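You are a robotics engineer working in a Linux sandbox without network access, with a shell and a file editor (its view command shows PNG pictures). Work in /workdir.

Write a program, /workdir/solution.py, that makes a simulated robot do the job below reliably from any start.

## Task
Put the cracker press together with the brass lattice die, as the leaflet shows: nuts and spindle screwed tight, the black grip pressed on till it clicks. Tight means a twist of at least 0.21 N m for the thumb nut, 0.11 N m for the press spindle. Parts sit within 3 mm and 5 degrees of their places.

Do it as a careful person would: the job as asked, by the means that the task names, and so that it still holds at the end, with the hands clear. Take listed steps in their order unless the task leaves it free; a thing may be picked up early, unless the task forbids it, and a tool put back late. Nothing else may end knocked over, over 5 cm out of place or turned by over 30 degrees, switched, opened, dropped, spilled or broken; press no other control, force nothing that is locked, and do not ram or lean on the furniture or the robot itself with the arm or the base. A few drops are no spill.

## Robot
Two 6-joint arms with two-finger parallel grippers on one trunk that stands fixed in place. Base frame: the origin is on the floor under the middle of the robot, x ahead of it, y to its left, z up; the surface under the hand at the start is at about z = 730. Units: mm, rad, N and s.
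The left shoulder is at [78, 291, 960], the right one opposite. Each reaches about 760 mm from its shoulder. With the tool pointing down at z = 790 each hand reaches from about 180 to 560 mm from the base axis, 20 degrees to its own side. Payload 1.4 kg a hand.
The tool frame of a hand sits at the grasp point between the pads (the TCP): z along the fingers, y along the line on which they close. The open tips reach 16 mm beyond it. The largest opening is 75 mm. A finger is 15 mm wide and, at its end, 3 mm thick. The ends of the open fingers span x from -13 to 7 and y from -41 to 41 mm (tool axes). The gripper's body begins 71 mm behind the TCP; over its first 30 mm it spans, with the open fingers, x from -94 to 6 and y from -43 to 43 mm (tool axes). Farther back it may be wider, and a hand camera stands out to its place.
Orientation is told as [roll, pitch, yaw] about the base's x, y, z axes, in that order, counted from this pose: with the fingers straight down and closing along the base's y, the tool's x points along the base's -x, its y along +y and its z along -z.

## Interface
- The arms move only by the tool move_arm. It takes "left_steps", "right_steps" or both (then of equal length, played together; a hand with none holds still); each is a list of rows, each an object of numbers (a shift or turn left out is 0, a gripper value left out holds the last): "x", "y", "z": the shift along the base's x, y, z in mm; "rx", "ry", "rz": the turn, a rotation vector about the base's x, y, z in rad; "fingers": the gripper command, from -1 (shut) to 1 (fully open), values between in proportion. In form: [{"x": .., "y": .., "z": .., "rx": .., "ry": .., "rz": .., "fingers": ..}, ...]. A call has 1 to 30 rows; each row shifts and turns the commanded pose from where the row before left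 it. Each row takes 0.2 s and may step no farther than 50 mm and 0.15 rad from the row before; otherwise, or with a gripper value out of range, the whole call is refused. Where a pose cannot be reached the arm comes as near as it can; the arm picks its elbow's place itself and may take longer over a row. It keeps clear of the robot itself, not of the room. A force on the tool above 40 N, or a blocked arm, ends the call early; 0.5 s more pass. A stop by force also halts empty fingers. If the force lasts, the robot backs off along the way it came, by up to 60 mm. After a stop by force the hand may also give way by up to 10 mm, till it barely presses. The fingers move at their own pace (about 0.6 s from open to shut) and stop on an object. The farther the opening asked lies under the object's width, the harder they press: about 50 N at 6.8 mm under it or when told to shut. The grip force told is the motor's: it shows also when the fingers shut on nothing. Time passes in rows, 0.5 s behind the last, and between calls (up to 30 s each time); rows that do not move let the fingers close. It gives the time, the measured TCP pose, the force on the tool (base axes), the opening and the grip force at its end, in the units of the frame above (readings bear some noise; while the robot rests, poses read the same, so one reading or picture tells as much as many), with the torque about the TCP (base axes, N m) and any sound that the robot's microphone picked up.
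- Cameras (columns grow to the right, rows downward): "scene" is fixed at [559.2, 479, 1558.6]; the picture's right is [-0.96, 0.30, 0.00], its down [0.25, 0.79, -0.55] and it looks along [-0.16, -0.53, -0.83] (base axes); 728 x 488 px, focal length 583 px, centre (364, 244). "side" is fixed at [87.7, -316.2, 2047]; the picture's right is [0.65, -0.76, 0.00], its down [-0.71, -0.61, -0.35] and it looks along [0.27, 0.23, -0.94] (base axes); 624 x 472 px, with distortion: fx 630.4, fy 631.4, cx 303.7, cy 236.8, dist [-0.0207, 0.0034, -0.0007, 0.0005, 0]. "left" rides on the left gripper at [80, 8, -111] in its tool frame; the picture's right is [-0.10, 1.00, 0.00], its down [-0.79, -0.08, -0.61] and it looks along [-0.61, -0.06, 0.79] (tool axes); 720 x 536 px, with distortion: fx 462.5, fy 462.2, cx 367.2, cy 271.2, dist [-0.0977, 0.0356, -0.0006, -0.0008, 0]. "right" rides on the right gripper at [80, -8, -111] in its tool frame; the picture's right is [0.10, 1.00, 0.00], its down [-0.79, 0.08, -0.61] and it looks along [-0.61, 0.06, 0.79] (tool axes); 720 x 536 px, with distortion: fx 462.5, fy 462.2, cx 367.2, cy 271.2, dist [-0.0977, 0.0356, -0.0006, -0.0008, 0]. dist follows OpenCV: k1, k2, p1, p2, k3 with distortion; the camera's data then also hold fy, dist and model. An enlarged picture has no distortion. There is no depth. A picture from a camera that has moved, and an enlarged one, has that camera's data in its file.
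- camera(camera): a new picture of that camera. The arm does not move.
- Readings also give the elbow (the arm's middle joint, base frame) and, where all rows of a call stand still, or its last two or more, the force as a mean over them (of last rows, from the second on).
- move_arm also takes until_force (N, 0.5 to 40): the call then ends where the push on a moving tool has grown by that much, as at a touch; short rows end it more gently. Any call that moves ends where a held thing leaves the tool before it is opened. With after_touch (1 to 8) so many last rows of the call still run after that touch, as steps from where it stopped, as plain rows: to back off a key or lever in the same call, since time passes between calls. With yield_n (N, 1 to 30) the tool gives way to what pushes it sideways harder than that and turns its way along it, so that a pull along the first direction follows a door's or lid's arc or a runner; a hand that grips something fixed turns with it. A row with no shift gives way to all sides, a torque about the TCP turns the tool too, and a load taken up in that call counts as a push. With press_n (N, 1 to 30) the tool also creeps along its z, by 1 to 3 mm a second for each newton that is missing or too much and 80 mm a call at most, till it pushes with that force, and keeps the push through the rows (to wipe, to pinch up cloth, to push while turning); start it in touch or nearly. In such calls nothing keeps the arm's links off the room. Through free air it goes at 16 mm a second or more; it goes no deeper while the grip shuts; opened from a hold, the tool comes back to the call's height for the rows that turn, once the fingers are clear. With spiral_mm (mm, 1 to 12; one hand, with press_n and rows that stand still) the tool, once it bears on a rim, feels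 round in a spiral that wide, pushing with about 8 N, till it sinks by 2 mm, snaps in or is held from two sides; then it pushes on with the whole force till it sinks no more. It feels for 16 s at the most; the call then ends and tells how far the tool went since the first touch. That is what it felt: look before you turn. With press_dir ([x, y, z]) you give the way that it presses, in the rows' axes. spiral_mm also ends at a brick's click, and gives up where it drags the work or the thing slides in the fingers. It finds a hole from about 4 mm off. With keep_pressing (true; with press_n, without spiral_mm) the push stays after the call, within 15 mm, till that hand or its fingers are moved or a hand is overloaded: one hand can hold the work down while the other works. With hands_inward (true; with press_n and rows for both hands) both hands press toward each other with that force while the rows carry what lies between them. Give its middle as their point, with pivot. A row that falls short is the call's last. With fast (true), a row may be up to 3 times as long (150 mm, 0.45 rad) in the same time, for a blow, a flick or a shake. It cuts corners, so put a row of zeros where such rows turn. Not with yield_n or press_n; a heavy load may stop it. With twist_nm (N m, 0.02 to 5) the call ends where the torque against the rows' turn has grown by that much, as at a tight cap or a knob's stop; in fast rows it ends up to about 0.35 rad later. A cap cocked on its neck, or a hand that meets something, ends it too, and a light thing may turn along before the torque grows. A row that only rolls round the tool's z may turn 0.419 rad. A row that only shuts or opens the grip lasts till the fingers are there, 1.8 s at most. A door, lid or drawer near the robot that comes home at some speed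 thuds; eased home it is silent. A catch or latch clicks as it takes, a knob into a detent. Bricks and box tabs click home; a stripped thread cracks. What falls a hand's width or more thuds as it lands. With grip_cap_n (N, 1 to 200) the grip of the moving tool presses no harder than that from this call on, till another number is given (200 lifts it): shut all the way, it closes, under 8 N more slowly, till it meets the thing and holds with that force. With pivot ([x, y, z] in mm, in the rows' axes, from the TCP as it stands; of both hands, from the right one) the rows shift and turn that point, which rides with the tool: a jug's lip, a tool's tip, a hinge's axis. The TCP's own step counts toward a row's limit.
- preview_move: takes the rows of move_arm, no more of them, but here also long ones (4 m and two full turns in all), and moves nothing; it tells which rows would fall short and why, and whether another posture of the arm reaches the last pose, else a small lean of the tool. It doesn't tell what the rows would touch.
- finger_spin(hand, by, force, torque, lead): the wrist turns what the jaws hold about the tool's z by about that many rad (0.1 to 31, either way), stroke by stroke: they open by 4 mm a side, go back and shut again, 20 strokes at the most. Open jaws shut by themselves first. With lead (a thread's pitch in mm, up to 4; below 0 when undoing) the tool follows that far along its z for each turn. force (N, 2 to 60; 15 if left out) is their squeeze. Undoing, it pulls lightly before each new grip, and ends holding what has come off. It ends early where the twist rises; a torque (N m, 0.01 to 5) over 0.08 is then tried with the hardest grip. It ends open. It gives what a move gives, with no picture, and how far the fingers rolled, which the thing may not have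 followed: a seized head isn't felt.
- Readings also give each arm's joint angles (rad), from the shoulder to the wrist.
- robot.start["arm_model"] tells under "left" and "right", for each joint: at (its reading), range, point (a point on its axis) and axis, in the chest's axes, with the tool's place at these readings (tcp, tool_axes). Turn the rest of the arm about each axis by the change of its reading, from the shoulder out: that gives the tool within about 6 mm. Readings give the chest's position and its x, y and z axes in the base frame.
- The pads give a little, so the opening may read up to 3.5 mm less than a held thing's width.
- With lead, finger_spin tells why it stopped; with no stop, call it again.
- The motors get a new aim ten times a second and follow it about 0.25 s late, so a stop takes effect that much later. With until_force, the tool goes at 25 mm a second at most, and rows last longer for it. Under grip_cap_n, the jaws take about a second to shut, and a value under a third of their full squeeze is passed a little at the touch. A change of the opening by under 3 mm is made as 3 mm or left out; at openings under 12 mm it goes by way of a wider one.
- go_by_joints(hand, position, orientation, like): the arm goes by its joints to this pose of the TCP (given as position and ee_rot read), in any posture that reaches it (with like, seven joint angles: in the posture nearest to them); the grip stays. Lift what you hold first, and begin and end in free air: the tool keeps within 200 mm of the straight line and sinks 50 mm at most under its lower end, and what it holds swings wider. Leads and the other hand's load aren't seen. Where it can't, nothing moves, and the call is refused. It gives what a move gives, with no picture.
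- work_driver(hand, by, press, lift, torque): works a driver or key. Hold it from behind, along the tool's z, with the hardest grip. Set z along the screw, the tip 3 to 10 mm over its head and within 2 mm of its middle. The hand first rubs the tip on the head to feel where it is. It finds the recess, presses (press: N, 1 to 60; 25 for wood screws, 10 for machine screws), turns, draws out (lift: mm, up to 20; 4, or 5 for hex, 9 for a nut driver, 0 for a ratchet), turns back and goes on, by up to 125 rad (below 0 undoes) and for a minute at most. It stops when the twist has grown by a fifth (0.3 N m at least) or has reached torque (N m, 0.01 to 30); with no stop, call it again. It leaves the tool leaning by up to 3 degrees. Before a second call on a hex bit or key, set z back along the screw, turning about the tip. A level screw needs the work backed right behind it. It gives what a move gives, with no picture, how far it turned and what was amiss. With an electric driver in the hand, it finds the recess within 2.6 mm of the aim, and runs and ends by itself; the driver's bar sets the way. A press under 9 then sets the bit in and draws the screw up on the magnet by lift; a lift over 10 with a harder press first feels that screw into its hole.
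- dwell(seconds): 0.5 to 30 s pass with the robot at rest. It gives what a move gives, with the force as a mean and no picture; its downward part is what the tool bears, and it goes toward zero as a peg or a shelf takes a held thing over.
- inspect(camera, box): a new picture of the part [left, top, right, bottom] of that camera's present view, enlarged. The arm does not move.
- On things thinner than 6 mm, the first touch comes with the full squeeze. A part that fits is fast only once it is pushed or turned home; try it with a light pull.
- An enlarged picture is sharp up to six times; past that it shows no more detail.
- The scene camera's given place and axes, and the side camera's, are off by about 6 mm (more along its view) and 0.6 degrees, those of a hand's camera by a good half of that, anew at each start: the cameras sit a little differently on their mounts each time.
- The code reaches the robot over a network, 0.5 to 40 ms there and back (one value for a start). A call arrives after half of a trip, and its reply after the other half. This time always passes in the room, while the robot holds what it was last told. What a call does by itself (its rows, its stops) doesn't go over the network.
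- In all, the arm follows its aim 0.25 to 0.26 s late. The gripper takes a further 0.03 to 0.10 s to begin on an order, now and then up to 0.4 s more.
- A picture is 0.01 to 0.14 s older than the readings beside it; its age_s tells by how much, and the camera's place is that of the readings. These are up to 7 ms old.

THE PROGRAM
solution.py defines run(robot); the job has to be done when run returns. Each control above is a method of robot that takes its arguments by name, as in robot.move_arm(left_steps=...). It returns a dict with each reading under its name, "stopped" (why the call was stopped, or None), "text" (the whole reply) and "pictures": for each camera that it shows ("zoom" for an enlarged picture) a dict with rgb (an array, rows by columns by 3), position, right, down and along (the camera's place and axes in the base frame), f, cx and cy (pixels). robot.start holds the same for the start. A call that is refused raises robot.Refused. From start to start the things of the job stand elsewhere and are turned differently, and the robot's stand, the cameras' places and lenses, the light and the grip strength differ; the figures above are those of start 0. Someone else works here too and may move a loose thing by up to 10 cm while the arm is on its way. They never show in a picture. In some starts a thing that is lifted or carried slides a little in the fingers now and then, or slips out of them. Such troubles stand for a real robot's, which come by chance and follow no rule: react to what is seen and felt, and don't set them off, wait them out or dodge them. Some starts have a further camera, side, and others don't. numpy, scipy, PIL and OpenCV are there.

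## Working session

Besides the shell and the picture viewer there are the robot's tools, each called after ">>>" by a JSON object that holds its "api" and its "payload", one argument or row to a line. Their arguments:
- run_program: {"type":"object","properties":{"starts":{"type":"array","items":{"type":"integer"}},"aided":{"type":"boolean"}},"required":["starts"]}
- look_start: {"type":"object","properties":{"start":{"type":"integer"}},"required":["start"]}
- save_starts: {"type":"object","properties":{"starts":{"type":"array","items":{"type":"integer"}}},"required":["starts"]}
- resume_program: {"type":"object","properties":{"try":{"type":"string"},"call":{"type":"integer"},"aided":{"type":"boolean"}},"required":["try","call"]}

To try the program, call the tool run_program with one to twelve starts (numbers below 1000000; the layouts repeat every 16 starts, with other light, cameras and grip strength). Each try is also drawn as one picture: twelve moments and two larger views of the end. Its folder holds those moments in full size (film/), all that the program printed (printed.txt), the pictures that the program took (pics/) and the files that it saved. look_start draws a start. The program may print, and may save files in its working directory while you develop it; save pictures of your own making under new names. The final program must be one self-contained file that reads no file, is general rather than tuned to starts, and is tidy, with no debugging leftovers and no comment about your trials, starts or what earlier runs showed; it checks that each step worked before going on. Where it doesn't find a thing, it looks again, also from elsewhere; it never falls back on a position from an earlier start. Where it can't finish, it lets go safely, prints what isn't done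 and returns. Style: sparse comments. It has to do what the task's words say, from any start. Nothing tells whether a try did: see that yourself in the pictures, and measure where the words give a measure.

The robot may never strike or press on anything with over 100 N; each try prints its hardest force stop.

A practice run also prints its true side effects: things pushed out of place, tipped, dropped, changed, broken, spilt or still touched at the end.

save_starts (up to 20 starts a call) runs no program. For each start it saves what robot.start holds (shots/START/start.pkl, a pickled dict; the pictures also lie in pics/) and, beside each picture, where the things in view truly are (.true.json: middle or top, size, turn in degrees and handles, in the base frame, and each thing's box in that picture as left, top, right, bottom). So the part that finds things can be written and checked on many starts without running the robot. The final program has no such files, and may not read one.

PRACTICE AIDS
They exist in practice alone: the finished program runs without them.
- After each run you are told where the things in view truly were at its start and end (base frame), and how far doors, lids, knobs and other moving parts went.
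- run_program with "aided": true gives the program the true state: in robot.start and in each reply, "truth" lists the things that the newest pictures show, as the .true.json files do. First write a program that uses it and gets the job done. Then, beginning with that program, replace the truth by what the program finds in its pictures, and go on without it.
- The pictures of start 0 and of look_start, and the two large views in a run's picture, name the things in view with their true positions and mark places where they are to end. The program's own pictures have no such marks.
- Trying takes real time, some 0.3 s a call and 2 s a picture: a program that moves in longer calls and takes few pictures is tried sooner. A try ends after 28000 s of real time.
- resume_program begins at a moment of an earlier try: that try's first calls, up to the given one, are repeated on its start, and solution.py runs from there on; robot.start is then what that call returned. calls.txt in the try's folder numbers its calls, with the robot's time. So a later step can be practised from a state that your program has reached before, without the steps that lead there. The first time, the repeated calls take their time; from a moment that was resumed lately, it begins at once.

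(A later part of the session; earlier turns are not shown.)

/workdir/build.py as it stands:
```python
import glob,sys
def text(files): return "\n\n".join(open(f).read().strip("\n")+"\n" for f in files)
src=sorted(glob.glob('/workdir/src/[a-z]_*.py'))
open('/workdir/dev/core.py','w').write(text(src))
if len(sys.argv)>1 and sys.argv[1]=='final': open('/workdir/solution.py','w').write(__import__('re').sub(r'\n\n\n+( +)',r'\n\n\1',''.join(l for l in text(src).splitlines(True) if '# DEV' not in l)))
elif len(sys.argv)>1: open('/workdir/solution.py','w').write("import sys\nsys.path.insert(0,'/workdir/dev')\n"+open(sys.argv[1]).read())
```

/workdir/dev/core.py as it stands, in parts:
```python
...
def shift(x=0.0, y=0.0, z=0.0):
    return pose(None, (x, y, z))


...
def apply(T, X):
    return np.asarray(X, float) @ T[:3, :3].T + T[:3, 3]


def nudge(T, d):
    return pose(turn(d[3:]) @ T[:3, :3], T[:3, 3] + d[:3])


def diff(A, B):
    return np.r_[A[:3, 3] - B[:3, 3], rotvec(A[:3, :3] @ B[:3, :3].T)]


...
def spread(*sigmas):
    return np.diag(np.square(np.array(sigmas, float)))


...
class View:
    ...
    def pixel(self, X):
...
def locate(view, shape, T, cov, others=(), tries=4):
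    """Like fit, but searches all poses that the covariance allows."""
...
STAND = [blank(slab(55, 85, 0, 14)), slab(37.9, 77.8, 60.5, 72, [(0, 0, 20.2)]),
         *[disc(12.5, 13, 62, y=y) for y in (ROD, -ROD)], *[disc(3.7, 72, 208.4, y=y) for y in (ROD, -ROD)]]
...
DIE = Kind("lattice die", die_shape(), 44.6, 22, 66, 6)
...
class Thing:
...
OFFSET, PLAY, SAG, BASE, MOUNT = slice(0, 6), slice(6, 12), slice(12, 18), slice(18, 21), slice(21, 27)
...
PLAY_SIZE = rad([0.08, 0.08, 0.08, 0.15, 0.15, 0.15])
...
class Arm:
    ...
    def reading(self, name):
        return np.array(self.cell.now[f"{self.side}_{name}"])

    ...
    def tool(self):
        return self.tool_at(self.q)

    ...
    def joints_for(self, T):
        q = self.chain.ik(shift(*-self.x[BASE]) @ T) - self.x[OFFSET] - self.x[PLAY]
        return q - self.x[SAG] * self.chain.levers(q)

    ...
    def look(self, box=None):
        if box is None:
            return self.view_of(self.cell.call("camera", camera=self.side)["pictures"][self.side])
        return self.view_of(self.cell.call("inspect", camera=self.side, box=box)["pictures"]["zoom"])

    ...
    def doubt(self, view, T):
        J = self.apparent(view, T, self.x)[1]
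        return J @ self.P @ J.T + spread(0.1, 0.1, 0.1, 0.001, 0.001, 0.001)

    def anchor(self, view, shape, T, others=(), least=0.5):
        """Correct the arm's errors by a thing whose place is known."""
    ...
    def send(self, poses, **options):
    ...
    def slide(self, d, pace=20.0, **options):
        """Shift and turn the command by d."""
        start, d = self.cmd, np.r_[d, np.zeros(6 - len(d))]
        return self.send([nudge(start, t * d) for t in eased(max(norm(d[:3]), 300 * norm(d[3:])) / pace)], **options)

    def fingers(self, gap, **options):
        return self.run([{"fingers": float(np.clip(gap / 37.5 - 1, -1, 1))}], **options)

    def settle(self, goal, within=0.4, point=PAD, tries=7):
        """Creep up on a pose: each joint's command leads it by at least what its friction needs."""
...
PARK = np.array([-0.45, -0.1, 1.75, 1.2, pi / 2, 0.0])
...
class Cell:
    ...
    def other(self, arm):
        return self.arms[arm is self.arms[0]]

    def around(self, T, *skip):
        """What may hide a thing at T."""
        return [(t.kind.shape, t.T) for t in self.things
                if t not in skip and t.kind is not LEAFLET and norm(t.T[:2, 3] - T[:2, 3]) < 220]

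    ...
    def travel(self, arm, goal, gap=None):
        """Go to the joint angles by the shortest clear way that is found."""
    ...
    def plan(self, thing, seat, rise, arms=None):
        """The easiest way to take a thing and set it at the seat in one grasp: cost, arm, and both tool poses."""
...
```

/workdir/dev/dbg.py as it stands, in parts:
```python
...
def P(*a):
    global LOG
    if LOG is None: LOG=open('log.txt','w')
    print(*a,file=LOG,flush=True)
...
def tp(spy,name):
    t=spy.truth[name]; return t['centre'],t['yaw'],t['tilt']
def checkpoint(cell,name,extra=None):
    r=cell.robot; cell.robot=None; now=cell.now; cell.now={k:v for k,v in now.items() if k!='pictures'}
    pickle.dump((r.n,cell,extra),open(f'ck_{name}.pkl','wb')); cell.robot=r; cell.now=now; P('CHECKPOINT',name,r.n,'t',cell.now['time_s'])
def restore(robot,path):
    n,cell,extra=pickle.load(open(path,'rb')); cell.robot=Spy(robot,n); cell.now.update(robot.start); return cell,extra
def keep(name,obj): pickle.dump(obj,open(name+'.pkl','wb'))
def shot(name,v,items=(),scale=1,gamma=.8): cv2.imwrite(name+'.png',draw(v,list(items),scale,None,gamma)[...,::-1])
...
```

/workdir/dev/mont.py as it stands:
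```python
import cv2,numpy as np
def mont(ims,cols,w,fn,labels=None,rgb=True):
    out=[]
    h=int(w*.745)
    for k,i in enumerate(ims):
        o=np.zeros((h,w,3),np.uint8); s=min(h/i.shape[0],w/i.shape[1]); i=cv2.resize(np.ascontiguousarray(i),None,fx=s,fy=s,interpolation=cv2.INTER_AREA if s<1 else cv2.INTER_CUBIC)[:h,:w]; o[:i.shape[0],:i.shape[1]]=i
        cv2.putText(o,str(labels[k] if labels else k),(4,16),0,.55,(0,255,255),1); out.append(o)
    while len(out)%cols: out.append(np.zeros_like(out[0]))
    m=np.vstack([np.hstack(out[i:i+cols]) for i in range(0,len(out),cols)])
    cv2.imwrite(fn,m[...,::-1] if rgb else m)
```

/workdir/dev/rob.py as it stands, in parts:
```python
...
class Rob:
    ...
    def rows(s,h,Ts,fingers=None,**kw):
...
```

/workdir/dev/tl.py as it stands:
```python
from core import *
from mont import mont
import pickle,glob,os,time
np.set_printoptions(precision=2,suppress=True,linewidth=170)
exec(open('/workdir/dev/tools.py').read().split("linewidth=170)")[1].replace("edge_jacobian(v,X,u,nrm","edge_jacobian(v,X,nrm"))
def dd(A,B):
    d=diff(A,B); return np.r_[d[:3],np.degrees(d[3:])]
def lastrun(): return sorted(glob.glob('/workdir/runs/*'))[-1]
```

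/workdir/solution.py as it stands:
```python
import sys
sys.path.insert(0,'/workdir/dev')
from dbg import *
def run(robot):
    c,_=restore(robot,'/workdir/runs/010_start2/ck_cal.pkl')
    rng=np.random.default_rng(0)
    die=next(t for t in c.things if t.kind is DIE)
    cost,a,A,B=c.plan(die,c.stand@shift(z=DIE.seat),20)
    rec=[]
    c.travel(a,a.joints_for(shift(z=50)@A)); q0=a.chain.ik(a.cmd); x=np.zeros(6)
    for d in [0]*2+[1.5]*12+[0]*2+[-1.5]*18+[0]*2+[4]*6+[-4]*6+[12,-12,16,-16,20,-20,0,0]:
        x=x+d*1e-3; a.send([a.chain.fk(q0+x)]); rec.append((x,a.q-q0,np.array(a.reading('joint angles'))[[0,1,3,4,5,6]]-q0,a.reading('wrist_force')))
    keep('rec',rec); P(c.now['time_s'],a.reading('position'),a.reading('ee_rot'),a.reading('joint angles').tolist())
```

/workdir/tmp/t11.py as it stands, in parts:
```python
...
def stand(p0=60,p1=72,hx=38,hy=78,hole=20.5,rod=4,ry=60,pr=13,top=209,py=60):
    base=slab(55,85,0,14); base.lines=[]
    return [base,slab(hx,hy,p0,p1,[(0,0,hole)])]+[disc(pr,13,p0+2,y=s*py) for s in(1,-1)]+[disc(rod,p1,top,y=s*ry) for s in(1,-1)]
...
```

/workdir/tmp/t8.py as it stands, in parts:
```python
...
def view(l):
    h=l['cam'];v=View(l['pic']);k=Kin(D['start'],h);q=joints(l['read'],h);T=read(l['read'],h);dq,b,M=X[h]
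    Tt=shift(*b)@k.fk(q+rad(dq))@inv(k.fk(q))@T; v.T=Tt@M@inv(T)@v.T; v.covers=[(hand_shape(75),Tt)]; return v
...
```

```bash
cd /workdir; R=$(ls -d runs/* | tail -1); cat $R/log.txt; python3 -c "import matplotlib" ; python3 - <<E
import pickle,numpy as np
np.set_printoptions(precision=1,suppress=True,linewidth=170)
for x,q,j,f in pickle.load(open('$R/rec.pkl','rb')): print(round(x[0]*1e3,1),q*1e3)
E
```

```text
80.9 [464.8 223.5 824.2] [-0.02 -0.52 -0.2 ] [0.178, 0.415, 0.0, 2.016, 0.195, 1.545, -0.017]
0.0 [-5.2 -3.5 -4.5  6.4  0.2 -0.5]
0.0 [-5.1 -3.8 -4.   6.2  0.2 -0.4]
1.5 [-4.5 -2.8  0.6 -1.4 -0.4 -1.6]
3.0 [-1.4 -2.5  3.5 -0.6  3.6  0.1]
4.5 [-1.4 -0.9  4.5  1.7  2.2  1.1]
6.0 [-0.5  1.6  4.8  4.8  3.6  1.7]
7.5 [ 3.5  0.3 12.9 -0.9  7.7  0. ]
9.0 [ 4.7  3.5 13.6  0.2  6.8  1.9]
10.5 [ 4.   5.8 12.3  5.2  4.6  1.3]
12.0 [ 8.8  7.  17.   7.2 10.9  3.8]
13.5 [11.6  8.5 16.3  6.4 11.2  6.2]
15.0 [12.8 14.3 13.7 15.2 13.6 10.8]
16.5 [12.1 14.  14.2 15.  12.2 12. ]
18.0 [14.4 13.  17.  15.1 13.8 11.4]
18.0 [13.6 13.  17.  15.1 11.9 11.5]
18.0 [14.5 13.2 17.2 14.7 14.3 12.4]
16.5 [15.1 13.7 14.8 18.7 14.6 12.9]
15.0 [12.3 15.7 14.7 16.8 10.9  9.5]
13.5 [13.9 16.5  7.5 21.1 11.6 10.9]
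12.0 [ 8.6 15.4  7.8 12.9  7.   9.8]
10.5 [14.4 14.6 12.4  4.1 12.3 12.3]
9.0 [10.8 16.8 12.   9.4 11.1  9.9]
7.5 [ 9.6  9.6 13.8  1.8 11.4 10.6]
6.0 [ 9.5 10.1 13.4  1.6 11.4 10.6]
4.5 [ 9.   9.5 10.   5.7 11.2 10.1]
3.0 [ 6.   5.5 10.9 -4.1  6.4  1.4]
1.5 [2.  7.4 4.3 2.6 3.4 1.3]
0.0 [ 2.3  7.6 -2.4  6.1  4.1  0.7]
-1.5 [ 0.2  5.  -3.4  3.8  3.   0.7]
-3.0 [-1.2  2.1  0.2 -8.9  1.1  1.3]
-4.5 [-2.2  2.2 -0.2 -6.6  1.7  0.4]
-6.0 [-1.9  3.6 -6.3 -1.9  1.8  0.6]
-7.5 [ -2.7  -4.4  -4.  -12.1  -2.3  -6. ]
-9.0 [ -6.9  -5.3  -4.1 -11.1  -3.9  -7.1]
-9.0 [ -6.9  -5.3  -4.1 -11.1  -3.9  -7.1]
-9.0 [ -6.9  -5.3  -4.1 -11.1  -3.9  -7.1]
-5.0 [-2.1 -4.8 -5.1 -8.6  0.  -3.8]
-1.0 [-2.7 -5.5 -0.2 -1.9 -2.1 -4.4]
3.0 [ 2.3 -2.8  1.2 -1.   0.5 -1.8]
7.0 [4.8 0.2 6.8 2.4 2.8 0.3]
11.0 [8.3 8.3 8.5 9.4 6.9 9.5]
15.0 [13.8 10.8 14.2  6.1 13.2  8.1]
11.0 [11.5 11.5 14.8  8.9 12.1  7.9]
7.0 [ 9.9 11.   3.2 12.   9.3  6.5]
3.0 [ 5.7 11.1  4.4  1.7  5.6  7.2]
-1.0 [ 3.5  8.9  2.4 -1.2  6.5  7. ]
-5.0 [-3.5  2.  -1.3 -9.2 -3.  -2.5]
-9.0 [ -7.6  -0.8  -4.5 -10.2  -3.1  -2.5]
3.0 [-0.7 -0.2 -2.4  3.   0.5 -0.1]
-9.0 [-3.8 -0.8 -7.6 -3.1 -2.2 -4.5]
7.0 [ 6.7 -0.2  8.8  0.6  5.7  3.8]
-9.0 [ -4.1  -4.   -1.6 -10.8  -7.4  -2.9]
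11.0 [ 8.7  3.4  5.1 10.6  9.  11.6]
-9.0 [-3.6  0.8 -8.4 -0.9 -1.5 -6.9]
-9.0 [-3.6  0.9 -9.  -0.4 -1.5 -6.9]
-9.0 [-3.6  0.9 -9.  -0.4 -1.5 -6.9]Traceback (most recent call last):
  File "<string>", line 1, in <module>
    import matplotlib
ModuleNotFoundError: No module named 'matplotlib'
```

```bash
cd /workdir; R=$(ls -d runs/* | tail -1); python3 - <<E
import pickle,numpy as np
np.set_printoptions(precision=1,suppress=True,linewidth=170)
for x,q,j,f in pickle.load(open('$R/rec.pkl','rb'))[:36]: print(round(x[0]*1e3,1),j*1e3,(q-j)*1e3)
E
```

```text
0.0 [-5.2 -3.1 -4.1  6.7  0.2 -0.3] [ 0.1 -0.4 -0.4 -0.4  0.  -0.2]
0.0 [-5.2 -3.1 -4.1  6.7  0.2 -0.3] [ 0.1 -0.7  0.1 -0.5  0.  -0.1]
1.5 [-5.2 -3.1  1.9 -0.3  0.2 -0.3] [ 0.8  0.2 -1.2 -1.1 -0.6 -1.3]
3.0 [-1.2 -3.1  4.9 -3.3  3.2 -0.3] [-0.2  0.6 -1.4  2.6  0.4  0.4]
4.5 [-1.2 -0.1  4.9 -0.3  3.2  1.7] [-0.1 -0.8 -0.3  1.9 -1.  -0.6]
6.0 [-1.2 -0.1  6.9  3.7  1.2  1.7] [ 0.7  1.7 -2.   1.1  2.4  0. ]
7.5 [ 3.8 -0.1 13.9 -2.3  8.2  1.7] [-0.2  0.4 -1.   1.4 -0.5 -1.6]
9.0 [ 3.8  3.9 13.9 -0.3  7.2  2.7] [ 0.9 -0.4 -0.2  0.4 -0.4 -0.8]
10.5 [ 3.8  5.9 13.9  3.7  7.2  2.7] [ 0.3 -0.1 -1.5  1.4 -2.7 -1.4]
12.0 [ 8.8  6.9 16.9  8.7 10.2  2.7] [ 0.1  0.1  0.2 -1.6  0.7  1.1]
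13.5 [12.8  8.9 16.9  4.7 10.2  6.7] [-1.1 -0.5 -0.5  1.7  1.  -0.5]
15.0 [12.8 13.9 13.9 15.7 12.2  9.7] [ 0.   0.4 -0.2 -0.6  1.4  1.1]
16.5 [12.8 13.9 15.9 13.7 12.2  9.7] [-0.7  0.1 -1.7  1.2 -0.   2.3]
18.0 [13.8 13.9 16.9 15.7 14.2 11.7] [ 0.6 -1.   0.2 -0.6 -0.4 -0.3]
18.0 [13.8 13.9 16.9 15.7 12.2 11.7] [-0.2 -0.9  0.2 -0.6 -0.3 -0.2]
18.0 [13.8 13.9 16.9 15.7 12.2 11.7] [ 0.7 -0.7  0.3 -1.   2.1  0.7]
16.5 [13.8 13.9 15.9 17.7 14.2 11.7] [ 1.3 -0.3 -1.1  0.9  0.4  1.2]
15.0 [12.8 15.9 13.9 17.7 12.2 11.7] [-0.5 -0.3  0.8 -1.  -1.3 -2.2]
13.5 [13.8 17.9  8.9 20.7 12.2 11.7] [ 0.2 -1.4 -1.3  0.3 -0.6 -0.7]
12.0 [ 8.8 15.9  8.9 11.7  8.2  9.7] [-0.1 -0.5 -1.   1.1 -1.2  0.1]
10.5 [13.8 13.9 11.9  4.7 12.2 11.7] [ 0.7  0.7  0.5 -0.6  0.1  0.6]
9.0 [10.8 15.9 13.9  8.7 10.2  9.7] [ 0.   0.9 -1.9  0.6  0.9  0.2]
7.5 [ 8.8 10.9 13.9 -0.3 10.2  9.7] [ 0.8 -1.4 -0.1  2.   1.2  0.9]
6.0 [ 8.8 10.9 13.9  1.7 10.2  9.7] [ 0.8 -0.8 -0.4 -0.2  1.2  0.9]
4.5 [ 8.8 10.9  8.9  4.7 10.2  9.7] [ 0.2 -1.5  1.1  1.   1.   0.4]
3.0 [ 5.8  5.9  9.9 -3.3  7.2  1.7] [ 0.3 -0.5  1.1 -0.8 -0.8 -0.3]
1.5 [1.8 6.9 6.9 1.7 3.2 1.7] [ 0.2  0.4 -2.5  0.9  0.2 -0.4]
0.0 [ 1.8  6.9 -0.1  3.7  3.2  1.7] [ 0.5  0.7 -2.2  2.3  0.9 -1. ]
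-1.5 [ 0.8  5.9 -4.1  4.7  3.2  1.7] [-0.5 -1.   0.7 -1.  -0.2 -1. ]
-3.0 [ 0.8  1.9 -0.1 -9.3  1.2  1.7] [-2.   0.2  0.3  0.3 -0.1 -0.4]
-4.5 [-3.2  1.9 -0.1 -7.3  1.2 -0.3] [ 1.   0.2 -0.1  0.7  0.5  0.7]
-6.0 [-1.2  1.9 -4.1 -5.3  1.2  1.7] [-0.7  1.7 -2.2  3.3  0.6 -1. ]
-7.5 [ -3.2  -5.1  -2.1 -14.3   0.2  -5.3] [ 0.5  0.7 -1.8  2.2 -2.5 -0.7]
-9.0 [ -6.2  -5.1  -4.1 -10.3  -3.8  -5.3] [-0.7 -0.2  0.1 -0.8 -0.1 -1.7]
-9.0 [ -6.2  -5.1  -4.1 -10.3  -3.8  -5.3] [-0.7 -0.2  0.1 -0.8 -0.1 -1.7]
-9.0 [ -6.2  -5.1  -4.1 -10.3  -3.8  -5.3] [-0.7 -0.2  0.1 -0.8 -0.1 -1.7]
```

```bash
cd /workdir; cat > tmp/e1.py <<'E'
from dbg import *
def run(robot):
    c,_=restore(robot,'/workdir/runs/010_start2/ck_cal.pkl')
    die=next(t for t in c.things if t.kind is DIE)
    cost,a,A,B=c.plan(die,c.stand@shift(z=DIE.seat),20)
    a.fingers(48); c.travel(a,a.joints_for(shift(z=45)@B)); 
    v=a.look(); a.anchor(v,STAND,c.stand); r0=a.read; rel=inv(a.read)@v.T; T0=None; S=c.stand
    def test(name,rows,n,**kw):
        nonlocal T0,S
        P(name)
        for i in range(n):
            a.send([nudge(a.cmd,np.array(rows[0])*(k+1)) for k in range(rows[1])],**kw)
            v=a.look(); v.T=v.T; S1,s,_=locate(v,STAND,c.stand,spread(2,2,2,.005,.005,.005)); true=c.stand@inv(S1)@a.tool
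            P('  ',dd(a.read,a.cmd),'vis-read',dd(true,a.tool)[:3],round(s,2))
    test('zero',([0]*6,1),2)
    test('z .02',([0,0,-.02,0,0,0],1),6)
    test('z .3',([0,0,-.3,0,0,0],1),10)
    test('z .3 x5',([0,0,-.3,0,0,0],5),6)
    test('y .5',([0,.5,0,0,0,0],1),10)
    test('y -.5 uf',([0,-.5,0,0,0,0],1),10,until_force=20)
E
python3 build.py tmp/e1.py
```

```text
(no output)
```

>>> {"api": "resume_program", "payload": {
  "try": "010_start2",
  "call": 20
}}

```text
start 2: the program ran to its end; ended at 84 s after 91 calls; force stops 0; side effects: none; picture: runs/012_start2/film.png
truly, at the start (base frame, mm): lattice die middle [465.0, 222.0, 759.0], turned 168.0 degrees; sealing ring middle [384.0, 89.0, 746.0], turned 100.0 degrees; press barrel middle [579.0, 178.0, 782.0], turned 55.0 degrees; piston middle [485.0, 111.0, 767.0], turned -19.0 degrees; barrel collar middle [582.0, 267.0, 749.0], turned 6.0 degrees; press yoke middle [355.0, -35.0, 748.0], turned -90.0 degrees; thumb nut middle [367.0, -286.0, 749.0], turned 60.0 degrees; thumb nut middle [605.0, -114.0, 749.0], turned -8.0 degrees; press spindle middle [540.0, -278.0, 756.0], turned -15.0 degrees; hand grip middle [441.0, -156.0, 757.0], turned -12.0 degrees; star die middle [350.0, 215.0, 759.0], turned -90.0 degrees; press stand middle [485.0, -25.0, 847.0], turned -90.0 degrees; orange t-shirt middle [560.0, -478.0, 752.0], its own corners (two of the hem, then the upper outer ends) [[583.0, -529.0, 733.0], [554.0, -474.0, 732.0], [622.0, -446.0, 731.0], [445.0, -522.0, 731.0]], the middle of its top edge [525.0, -433.0, 732.0], 22% lying open; plywood work board middle [570.0, -25.0, 747.0], turned -90.0 degrees; folded teal t-shirt middle [443.0, -777.0, 761.0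], turned -89.0 degrees; folded teal t-shirt middle [454.0, -784.0, 740.0], turned -91.0 degrees
truly, at the end (base frame, mm): lattice die middle [465.0, 222.0, 759.0], turned 168.0 degrees; sealing ring middle [384.0, 89.0, 746.0], turned 100.0 degrees; press barrel middle [579.0, 178.0, 782.0], turned 55.0 degrees; piston middle [485.0, 111.0, 767.0], turned -19.0 degrees; barrel collar middle [582.0, 267.0, 749.0], turned 6.0 degrees; press yoke middle [355.0, -35.0, 748.0], turned -90.0 degrees; thumb nut middle [367.0, -286.0, 749.0], turned 60.0 degrees; thumb nut middle [605.0, -114.0, 749.0], turned -8.0 degrees; press spindle middle [540.0, -278.0, 756.0], turned -15.0 degrees; hand grip middle [441.0, -156.0, 757.0], turned -12.0 degrees; press stand middle [485.0, -25.0, 847.0], turned -90.0 degrees; plywood work board middle [570.0, -25.0, 747.0], turned -90.0 degrees; leaflet middle [734.0, -25.0, 875.0], turned -90.0 degrees; star die middle [350.0, 215.0, 759.0], turned -90.0 degrees; orange t-shirt middle [560.0, -478.0, 752.0], its own corners (two of the hem, then the upper outer ends) [[583.0, -529.0, 733.0], [554.0, -474.0, 732.0], [622.0, -446.0, 731.0], [445.0, -522.0, 731.0]], the middle of its top edge [525.0, -433.0, 732.0], 22% lying open
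```

```bash
cd /workdir; R=$(ls -d runs/* | tail -1); cat $R/log.txt
```

```text
zero
   [-0.49 -0.47  2.46  0.   -0.25 -0.15] vis-read [-0.21 -0.1  -0.11] 0.78
   [-0.39 -0.47  2.46  0.   -0.25 -0.15] vis-read [-0.21 -0.15 -0.13] 0.78
z .02
   [-0.39 -0.47  2.48  0.   -0.25 -0.15] vis-read [-0.22 -0.19 -0.14] 0.78
   [-0.39 -0.47  2.5   0.   -0.25 -0.15] vis-read [-0.2  -0.21 -0.17] 0.79
   [-0.39 -0.47  2.52  0.   -0.25 -0.15] vis-read [-0.2  -0.25 -0.2 ] 0.79
   [-0.39 -0.47  2.54  0.   -0.25 -0.15] vis-read [-0.3  -0.28 -0.22] 0.78
   [-0.39 -0.47  2.56  0.   -0.25 -0.15] vis-read [-0.32 -0.32 -0.12] 0.78
   [-0.29 -0.47  2.58  0.   -0.25 -0.15] vis-read [-0.32 -0.36 -0.13] 0.79
z .3
   [-0.29 -0.47  2.78  0.   -0.25 -0.15] vis-read [-0.31 -0.39 -0.15] 0.78
   [-0.29 -0.47  3.08  0.   -0.25 -0.15] vis-read [-0.3  -0.41 -0.17] 0.78
   [ 0.41 -0.57  3.48 -0.1  -0.29 -0.2 ] vis-read [-0.42 -0.57  0.02] 0.76
   [ 0.41 -0.57  3.68 -0.1  -0.29 -0.2 ] vis-read [-0.42 -0.59 -0.02] 0.77
   [ 0.31 -0.57  3.98 -0.1  -0.29 -0.2 ] vis-read [-0.44 -0.59  0.06] 0.77
   [ 0.31 -0.47  4.18 -0.1  -0.29 -0.2 ] vis-read [-0.44 -0.59  0.01] 0.78
   [ 0.31 -0.47  4.48 -0.1  -0.29 -0.2 ] vis-read [-0.45 -0.6  -0.02] 0.77
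   [ 0.01 -0.57  3.48 -0.1  -0.29 -0.2 ] vis-read [-0.37 -0.4  -0.21] 0.79
   [ 0.11 -0.17  2.98  0.   -0.25 -0.15] vis-read [-0.59 -0.73 -0.02] 0.79
   [ 0.11 -0.17  3.28  0.   -0.25 -0.15] vis-read [-0.6  -0.64 -0.07] 0.79
z .3 x5
   [ 0.21 -0.57  4.78 -0.1  -0.24 -0.2 ] vis-read [-0.4  -0.42 -0.09] 0.8
   [-0.49 -0.07  3.78  0.02 -0.14 -0.15] vis-read [-0.22 -0.6  -0.01] 0.8
   [ 0.11 -0.17  4.68 -0.1  -0.24 -0.2 ] vis-read [-0.47 -0.92 -0.14] 0.78
   [-0.99  0.13  1.98  0.19  0.07 -0.18] vis-read [-0.32 -0.35 -0.23] 0.79
   [-0.39  0.43  1.78  0.13 -0.03 -0.09] vis-read [-0.41 -0.69 -0.21] 0.79
   [-0.29  0.03  2.88  0.02 -0.14 -0.15] vis-read [-0.25 -0.49 -0.24] 0.78
y .5
   [ 0.01 -0.17  2.78  0.02 -0.14 -0.15] vis-read [-0.45 -0.85 -0.14] 0.78
   [-0.59  0.13  0.78  0.13 -0.03 -0.09] vis-read [-0.68 -1.4  -0.13] 0.78
   [-0.69 -0.57  0.68  0.13 -0.03 -0.09] vis-read [-0.57 -1.23 -0.09] 0.78
   [ 0.01  0.03  0.78  0.13 -0.03  0.02] vis-read [-0.42 -0.98 -0.27] 0.79
   [-0.09 -0.57  0.68  0.13 -0.03  0.02] vis-read [-0.31 -0.86 -0.3 ] 0.79
   [-1.19 -0.07 -0.82  0.31  0.17 -0.01] vis-read [-0.17 -0.95 -0.76] 0.75
   [-1.29 -0.27 -2.42  0.31  0.23 -0.01] vis-read [-0.55 -1.23 -0.52] 0.79
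   [-1.29 -0.77 -2.32  0.31  0.23 -0.01] vis-read [-0.47 -1.11 -0.64] 0.79
   [-0.89  0.13 -3.12  0.31  0.23 -0.01] vis-read [-0.6  -0.84 -1.  ] 0.8
   [-1.09 -0.47 -3.52  0.41  0.22  0.05] vis-read [-0.45 -0.83 -0.63] 0.81
y -.5 uf
   [-1.09  0.03 -3.52  0.41  0.22  0.05] vis-read [-0.45 -0.83 -0.63] 0.81
   [-1.29  0.33 -3.52  0.41  0.22  0.05] vis-read [-0.25 -0.56 -0.68] 0.8
   [-1.29  0.83 -3.42  0.41  0.22  0.05] vis-read [-0.23 -0.54 -0.67] 0.8
   [-0.99  0.63 -1.62  0.31  0.17 -0.01] vis-read [ 0.09 -0.44 -0.69] 0.81
   [-0.99  1.03 -1.52  0.31  0.17 -0.01] vis-read [ 0.09 -0.45 -0.76] 0.78
   [-0.39  0.33  0.08  0.13 -0.03 -0.09] vis-read [ 0.48 -0.03 -0.24] 0.77
   [-0.39  0.83  0.18  0.13 -0.03 -0.09] vis-read [ 0.49 -0.04 -0.24] 0.78
   [-0.39  1.33  0.18  0.13 -0.03 -0.09] vis-read [ 0.48 -0.05 -0.22] 0.78
   [ 0.01  1.63  0.58  0.12 -0.15  0.02] vis-read [ 0.33 -0.27 -0.18] 0.78
   [ 0.41  1.33  0.78  0.02 -0.14 -0.15] vis-read [ 0.33  0.12 -0.44] 0.78
```

```bash
cd /workdir; cat >> dev/dbg.py <<'E'
def box_of(view,X,margin=12):
    uv=view.pixel(X); lo,hi=uv.min(0)-margin,uv.max(0)+margin; size=np.array([view.w,view.h])
    k=np.clip(((hi-lo)/size).max(),1/6,1); a=np.clip((lo+hi-k*size)/2,0,size*(1-k))
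    return [int(x) for x in(*a,*(a+k*size))]
def pick(c,thing,seat,rise,tag=''):
    k=thing.kind; cost,a,A,B=c.plan(thing,seat,rise); P('plan',k.name,a.side,round(cost,1),np.degrees(atan2(-A[2,0],-A[2,2])))
    o=c.other(a)
    if norm(o.q-PARK)>.2: c.travel(o,PARK)
    G=inv(thing.T)@A; a.fingers(min(75,k.width+12),grip_cap_n=k.squeeze); c.travel(a,a.joints_for(shift(z=k.hover)@A))
    for i in range(2):
        v=a.look(); cov=a.doubt(v,thing.T)+spread(3,3,.1,.001,.001,.05)
        T,s,_=locate(v,k.shape,thing.T,cov,c.around(thing.T,thing)); P('  seen',round(s,2),dd(T,thing.T)); thing.T=T
        goal=shift(*(T[:3,3]-(A@inv(G))[:3,3]))@A
        if k.sides: goal=T@G
        if i==0: a.slide(diff(goal,a.tool)); 
        a.settle(goal,1.,tries=4); P('  at',dd(a.tool,goal))
    a.fingers(0); P('  gap',a.gap,a.reading('gripper_force')); held=inv(a.tool)@thing.T; held[1,3]-=(held@shift(z=k.pad))[1,3]
    c.things.remove(thing); a.load=Thing(k,held); a.slide([0,0,k.hover]); a.P[PLAY,PLAY]+=np.diag(PLAY_SIZE**2)
    v=a.look(); z=a.look(box_of(v,apply(a.tool@held,k.cloud))); keep('hand'+tag,(v,z,held))
    T,s,cov=locate(z,k.shape,a.tool@held,spread(1.5,1.5,1.5,.02,.02,.02)); shot('hand'+tag,z,[(k.shape,T)],2)
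    P('  in hand',round(s,2),dd(inv(a.tool)@T,held),np.sqrt(np.diag(cov)),a.gap); a.load.T=inv(a.tool)@T
    return a,B@inv(G)
E
cat > tmp/e1.py <<'E'
from dbg import *
def run(robot):
    c,_=restore(robot,'/workdir/runs/010_start2/ck_cal.pkl')
    die=next(t for t in c.things if t.kind is DIE); k=DIE
    a,seat=pick(c,die,c.stand@shift(z=DIE.seat),20)
    c.travel(a,a.joints_for(shift(z=k.entry+15)@seat@inv(a.load.T)))
    checkpoint(c,'die',seat)
    def see(tag):
        v=a.look(); T,s,_=locate(v,k.shape,a.tool@a.load.T,spread(.7,.7,.7,.01,.01,.01)); v.covers.append((k.shape,T))
        held=inv(a.tool)@T; s2=a.anchor(v,STAND,c.stand); shot(tag,v,[(k.shape,a.tool@held),(STAND,c.stand)],2)
        P(tag,round(s,2),round(s2,2),'held',dd(held,a.load.T),'err',dd(a.tool@held,seat),'F',a.reading('wrist_force'),'cmd',dd(a.cmd,a.read)[:3])
    see('s0')
    for i,off in enumerate([(0,0),(0,1.5),(-2.5,0),(0,-3)]):
        ok=a.settle(shift(*off,k.entry+3)@seat@inv(a.load.T),.5); see(f'a{i}')
        a.slide([0,0,-10],pace=3); see(f'b{i}')
        a.slide([0,0,-10],pace=3); see(f'c{i}')
        if i>=2:
            r=a.run([{}]*3,press_n=6,spiral_mm=4,press_dir=[0,0,-1]); P(c.now['text'][:400]); a.cmd=a.read; see(f'd{i}')
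        a.slide([0,0,25]); P('up',dd(a.tool@a.load.T,seat),dd(a.cmd,a.read))
    P(tp(c.robot,'star die') if 'star die' in c.robot.truth else '')
E
python3 build.py tmp/e1.py
```

```text
(no output)
```

>>> {"api": "resume_program", "payload": {
  "try": "010_start2",
  "call": 20
}}

```text
start 2: the program ran to its end; ended at 119 s after 70 calls; force stops 0; side effects: press die is still touched; picture: runs/013_start2/film.png
truly, at the start (base frame, mm): lattice die middle [465.0, 222.0, 759.0], turned 168.0 degrees; sealing ring middle [384.0, 89.0, 746.0], turned 100.0 degrees; press barrel middle [579.0, 178.0, 782.0], turned 55.0 degrees; piston middle [485.0, 111.0, 767.0], turned -19.0 degrees; barrel collar middle [582.0, 267.0, 749.0], turned 6.0 degrees; press yoke middle [355.0, -35.0, 748.0], turned -90.0 degrees; thumb nut middle [367.0, -286.0, 749.0], turned 60.0 degrees; thumb nut middle [605.0, -114.0, 749.0], turned -8.0 degrees; press spindle middle [540.0, -278.0, 756.0], turned -15.0 degrees; hand grip middle [441.0, -156.0, 757.0], turned -12.0 degrees; star die middle [350.0, 215.0, 759.0], turned -90.0 degrees; press stand middle [485.0, -25.0, 847.0], turned -90.0 degrees; orange t-shirt middle [560.0, -478.0, 752.0], its own corners (two of the hem, then the upper outer ends) [[583.0, -529.0, 733.0], [554.0, -474.0, 732.0], [622.0, -446.0, 731.0], [445.0, -522.0, 731.0]], the middle of its top edge [525.0, -433.0, 732.0], 22% lying open; plywood work board middle [570.0, -25.0, 747.0], turned -90.0 degrees; folded teal t-shirt middle [443.0, -777.0, 761.0], turned -89.0 degrees; folded teal t-shirt middle [454.0, -784.0, 740.0], turned -91.0 degrees
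truly, at the end (base frame, mm): lattice die middle [483.0, -23.0, 831.0], turned 173.0 degrees; sealing ring middle [384.0, 89.0, 746.0], turned 100.0 degrees; press barrel middle [579.0, 178.0, 782.0], turned 55.0 degrees; piston middle [485.0, 111.0, 767.0], turned -19.0 degrees; barrel collar middle [582.0, 267.0, 749.0], turned 6.0 degrees; press yoke middle [355.0, -35.0, 748.0], turned -90.0 degrees; thumb nut middle [367.0, -286.0, 749.0], turned 60.0 degrees; thumb nut middle [605.0, -114.0, 749.0], turned -8.0 degrees; press spindle middle [541.0, -275.0, 756.0], turned 74.0 degrees; hand grip middle [441.0, -156.0, 757.0], turned -12.0 degrees; press stand middle [485.0, -25.0, 847.0], turned -90.0 degrees; plywood work board middle [570.0, -25.0, 747.0], turned -90.0 degrees; leaflet middle [734.0, -25.0, 875.0], turned -90.0 degrees; star die middle [350.0, 215.0, 759.0], turned -90.0 degrees; orange t-shirt middle [560.0, -478.0, 752.0], its own corners (two of the hem, then the upper outer ends) [[583.0, -529.0, 733.0], [554.0, -474.0, 732.0], [622.0, -446.0, 731.0], [445.0, -522.0, 731.0]], the middle of its top edge [525.0, -433.0, 732.0], 22% lying open
```

```bash
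cd /workdir; R=$(ls -d runs/* | tail -1); cat $R/log.txt
```

```text
plan lattice die left 1.0 29.999999999999996
  seen 0.54 [-0.97 -0.82  0.14 -0.   -0.01 -0.  ]
  at [ 0.6   0.4   0.02 -0.   -0.11 -0.11]
  seen 0.56 [-0.54  0.81  1.31  0.03 -0.12  0.07]
  at [ 0.22  0.59 -0.28  0.03 -0.17  0.15]
  gap 44.1 51.4
  in hand 0.56 [ 0.67 -0.86 -0.55 -0.18  0.62  0.1 ] [0.06 0.03 0.06 0.   0.   0.02] 44.1
CHECKPOINT die 33 t 53.0
s0 0.64 0.81 held [-0.18  0.33 -0.23  0.03  0.16 -0.02] err [-12.82   6.03   8.44   1.32   2.41  -0.7 ] F [-6.9  5.5 -3.2] cmd [10.24 -6.05 11.01]
a0 0.6 0.82 held [-0.34  0.41 -0.23  0.05  0.02 -0.03] err [-1.37  3.09  8.23  0.52  0.23  0.07] F [ 7.8 -5.9 -2.5] cmd [ 8.56 -6.11 11.29]
b0 0.59 0.82 held [-0.41  0.46 -0.21  0.1  -0.11 -0.06] err [-0.2   0.63  0.85 -0.02 -0.3   0.02] F [-1.5  1.3 -3.9] cmd [ 7.66 -4.21  8.99]
c0 0.58 0.73 held [-0.24  0.68 -0.31  0.06  0.16 -0.04] err [ 0.68  0.42 -0.03 -0.06 -0.26  0.07] F [ 1.6 -1.6  2.4] cmd [ 6.86 -4.11  0.39]
up [-0.85  0.62  7.72  0.48  0.18  0.01] [ 7.86 -4.71 17.09 -1.7  -2.48  0.3 ]
a1 0.6 0.82 held [-0.37  0.52 -0.41  0.09  0.34 -0.05] err [-1.83  2.19  8.07  0.23  0.75 -0.45] F [ 0.  -1.2 -0.4] cmd [ 6.47 -3.68  5.22]
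b1 0.59 0.81 held [-0.36  0.69 -0.3   0.02  0.1  -0.01] err [-0.58  0.54  0.29 -0.09 -0.06 -0.56] F [ 3.1 -2.7  0.1] cmd [ 5.97 -1.48  3.22]
c1 0.58 0.7 held [-0.2   0.44 -0.52 -0.01  0.12  0.01] err [ 0.61  0.81 -0.22 -0.11 -0.11 -0.55] F [ 1.4 -2.7  4.6] cmd [ 4.17 -2.78 -5.98]
up [-0.09  0.15  2.96 -0.07 -0.   -0.46] [ 4.77 -2.48 15.22 -1.11 -1.23  0.25]
a2 0.61 0.82 held [-0.26  0.58 -0.32  0.06  0.27 -0.04] err [-1.22  1.22  7.54 -0.    0.2   0.13] F [ 5.1 -4.4 -1.2] cmd [ 4.72 -2.17  8.16]
b2 0.58 0.83 held [-0.32  0.58 -0.23 -0.    0.07 -0.  ] err [-0.35  0.68  0.13 -0.15 -0.04  0.19] F [ 1.1 -1.2 -0.8] cmd [ 4.02 -1.97  6.06]
c2 0.59 0.79 held [-0.36  0.37 -0.34  0.    0.08 -0.  ] err [-0.29  0.62  0.28 -0.26 -0.36  0.23] F [ 2.2 -2.1  4.2] cmd [ 4.02 -2.07 -3.54]
time_s: 98.4
left_position: [479.0, -22.6, 838.7]
left_ee_rot: [-0.059, -0.607, -0.089]
left_wrist_force: [2.2, -1.0, 6.8]
left_mean force: [-0.74, -0.38, 5.75]
left_torque: [0.24, 0.17, 0.02]
left_finger_gap: 44.1
left_gripper_force: 50.5
left_joint angles: [0.705, 0.752, 0.0, 1.422, 0.421, 1.855, 0.517]
left_elbow: [211.8, 169.9, 1153.1]
right_position: [303.0, -417.0, 1020.0]
right_ee_rot: [-0.
d2 0.52 0.81 held [-0.17  0.29 -0.87  0.1   0.61 -0.06] err [ 1.44 -1.01  2.35 -2.62 -4.49  0.32] F [ 2.2 -1.   6.8] cmd [0. 0. 0.]
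up [ 0.07 -0.37  2.98 -2.62 -4.59  0.67] [ 1.4  -1.   23.4   0.05 -0.52 -0.34]
a3 0.51 0.76 held [ 0.07  0.56 -0.75  0.1   0.42 -0.06] err [-4.55 -1.17  7.73  0.18  1.41 -0.18] F [-0.2 -0.8  0.5] cmd [ 19.12 -10.97  28.89]
b3 0.51 0.81 held [-0.38  0.41 -0.86 -0.    0.55 -0.  ] err [-4.   -1.61  7.49  0.24  1.41 -0.11] F [ 0.4 -0.3  4.3] cmd [ 18.92 -10.57  19.79]
c3 0.53 0.82 held [-0.11  0.4  -0.83  0.03  0.49 -0.02] err [-3.92 -1.71  7.59  0.01  1.02 -0.07] F [ 1.2 -1.5  7.1] cmd [ 19.02 -10.47  10.19]
   STOP 88 move_arm stopped in row 3 (left hand): it sank and bears again, or is held from two sides; the commanded pose is now the measured one
time_s: 117.5
left_position: [478.8, -24.6, 839.1]
left_ee_rot: [-0.001, -0.555, -0.099]
left_wrist_force: [0.3, 0.1, 0.6]
left_mean force: [-1.39, 1.46, 5.75]
left_torque: [0.07, 0.05, -0.02]
left_finger_gap: 44.3
left_gripper_force: 51.3
left_joint angles: [0.714, 0.817, 0.0, 1.279, 0.574, 1.876, 0.539]
left_elbow: [220.9, 160.9, 1141.0]
right_position: [303.0, -416.8, 1020.2]
right_ee_rot: [-0.
d3 0.53 0.64 held [-0.06  0.24 -0.82  0.34  0.55 -0.21] err [-0.85 -1.35  1.39  0.16 -1.72  1.51] F [0.3 0.1 0.6] cmd [0. 0. 0.]
up [-1.3   0.66  9.19  1.05 -1.7   1.57] [ 0.6  -2.1  16.3  -0.56 -0.63 -0.07]
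```

```bash
cd /workdir; R=runs/013_start2; python3 - <<E
import sys; sys.path.insert(0,'dev')
from tl import *
ims=[cv2.imread('$R/'+n+'.png') for n in('hand','s0','c1','c3')]
mont([ims[0]]+[i[150:750,320:1120] for i in ims[1:]],2,760,'tmp/a.png',rgb=False)
E
```

```text
(no output)
```

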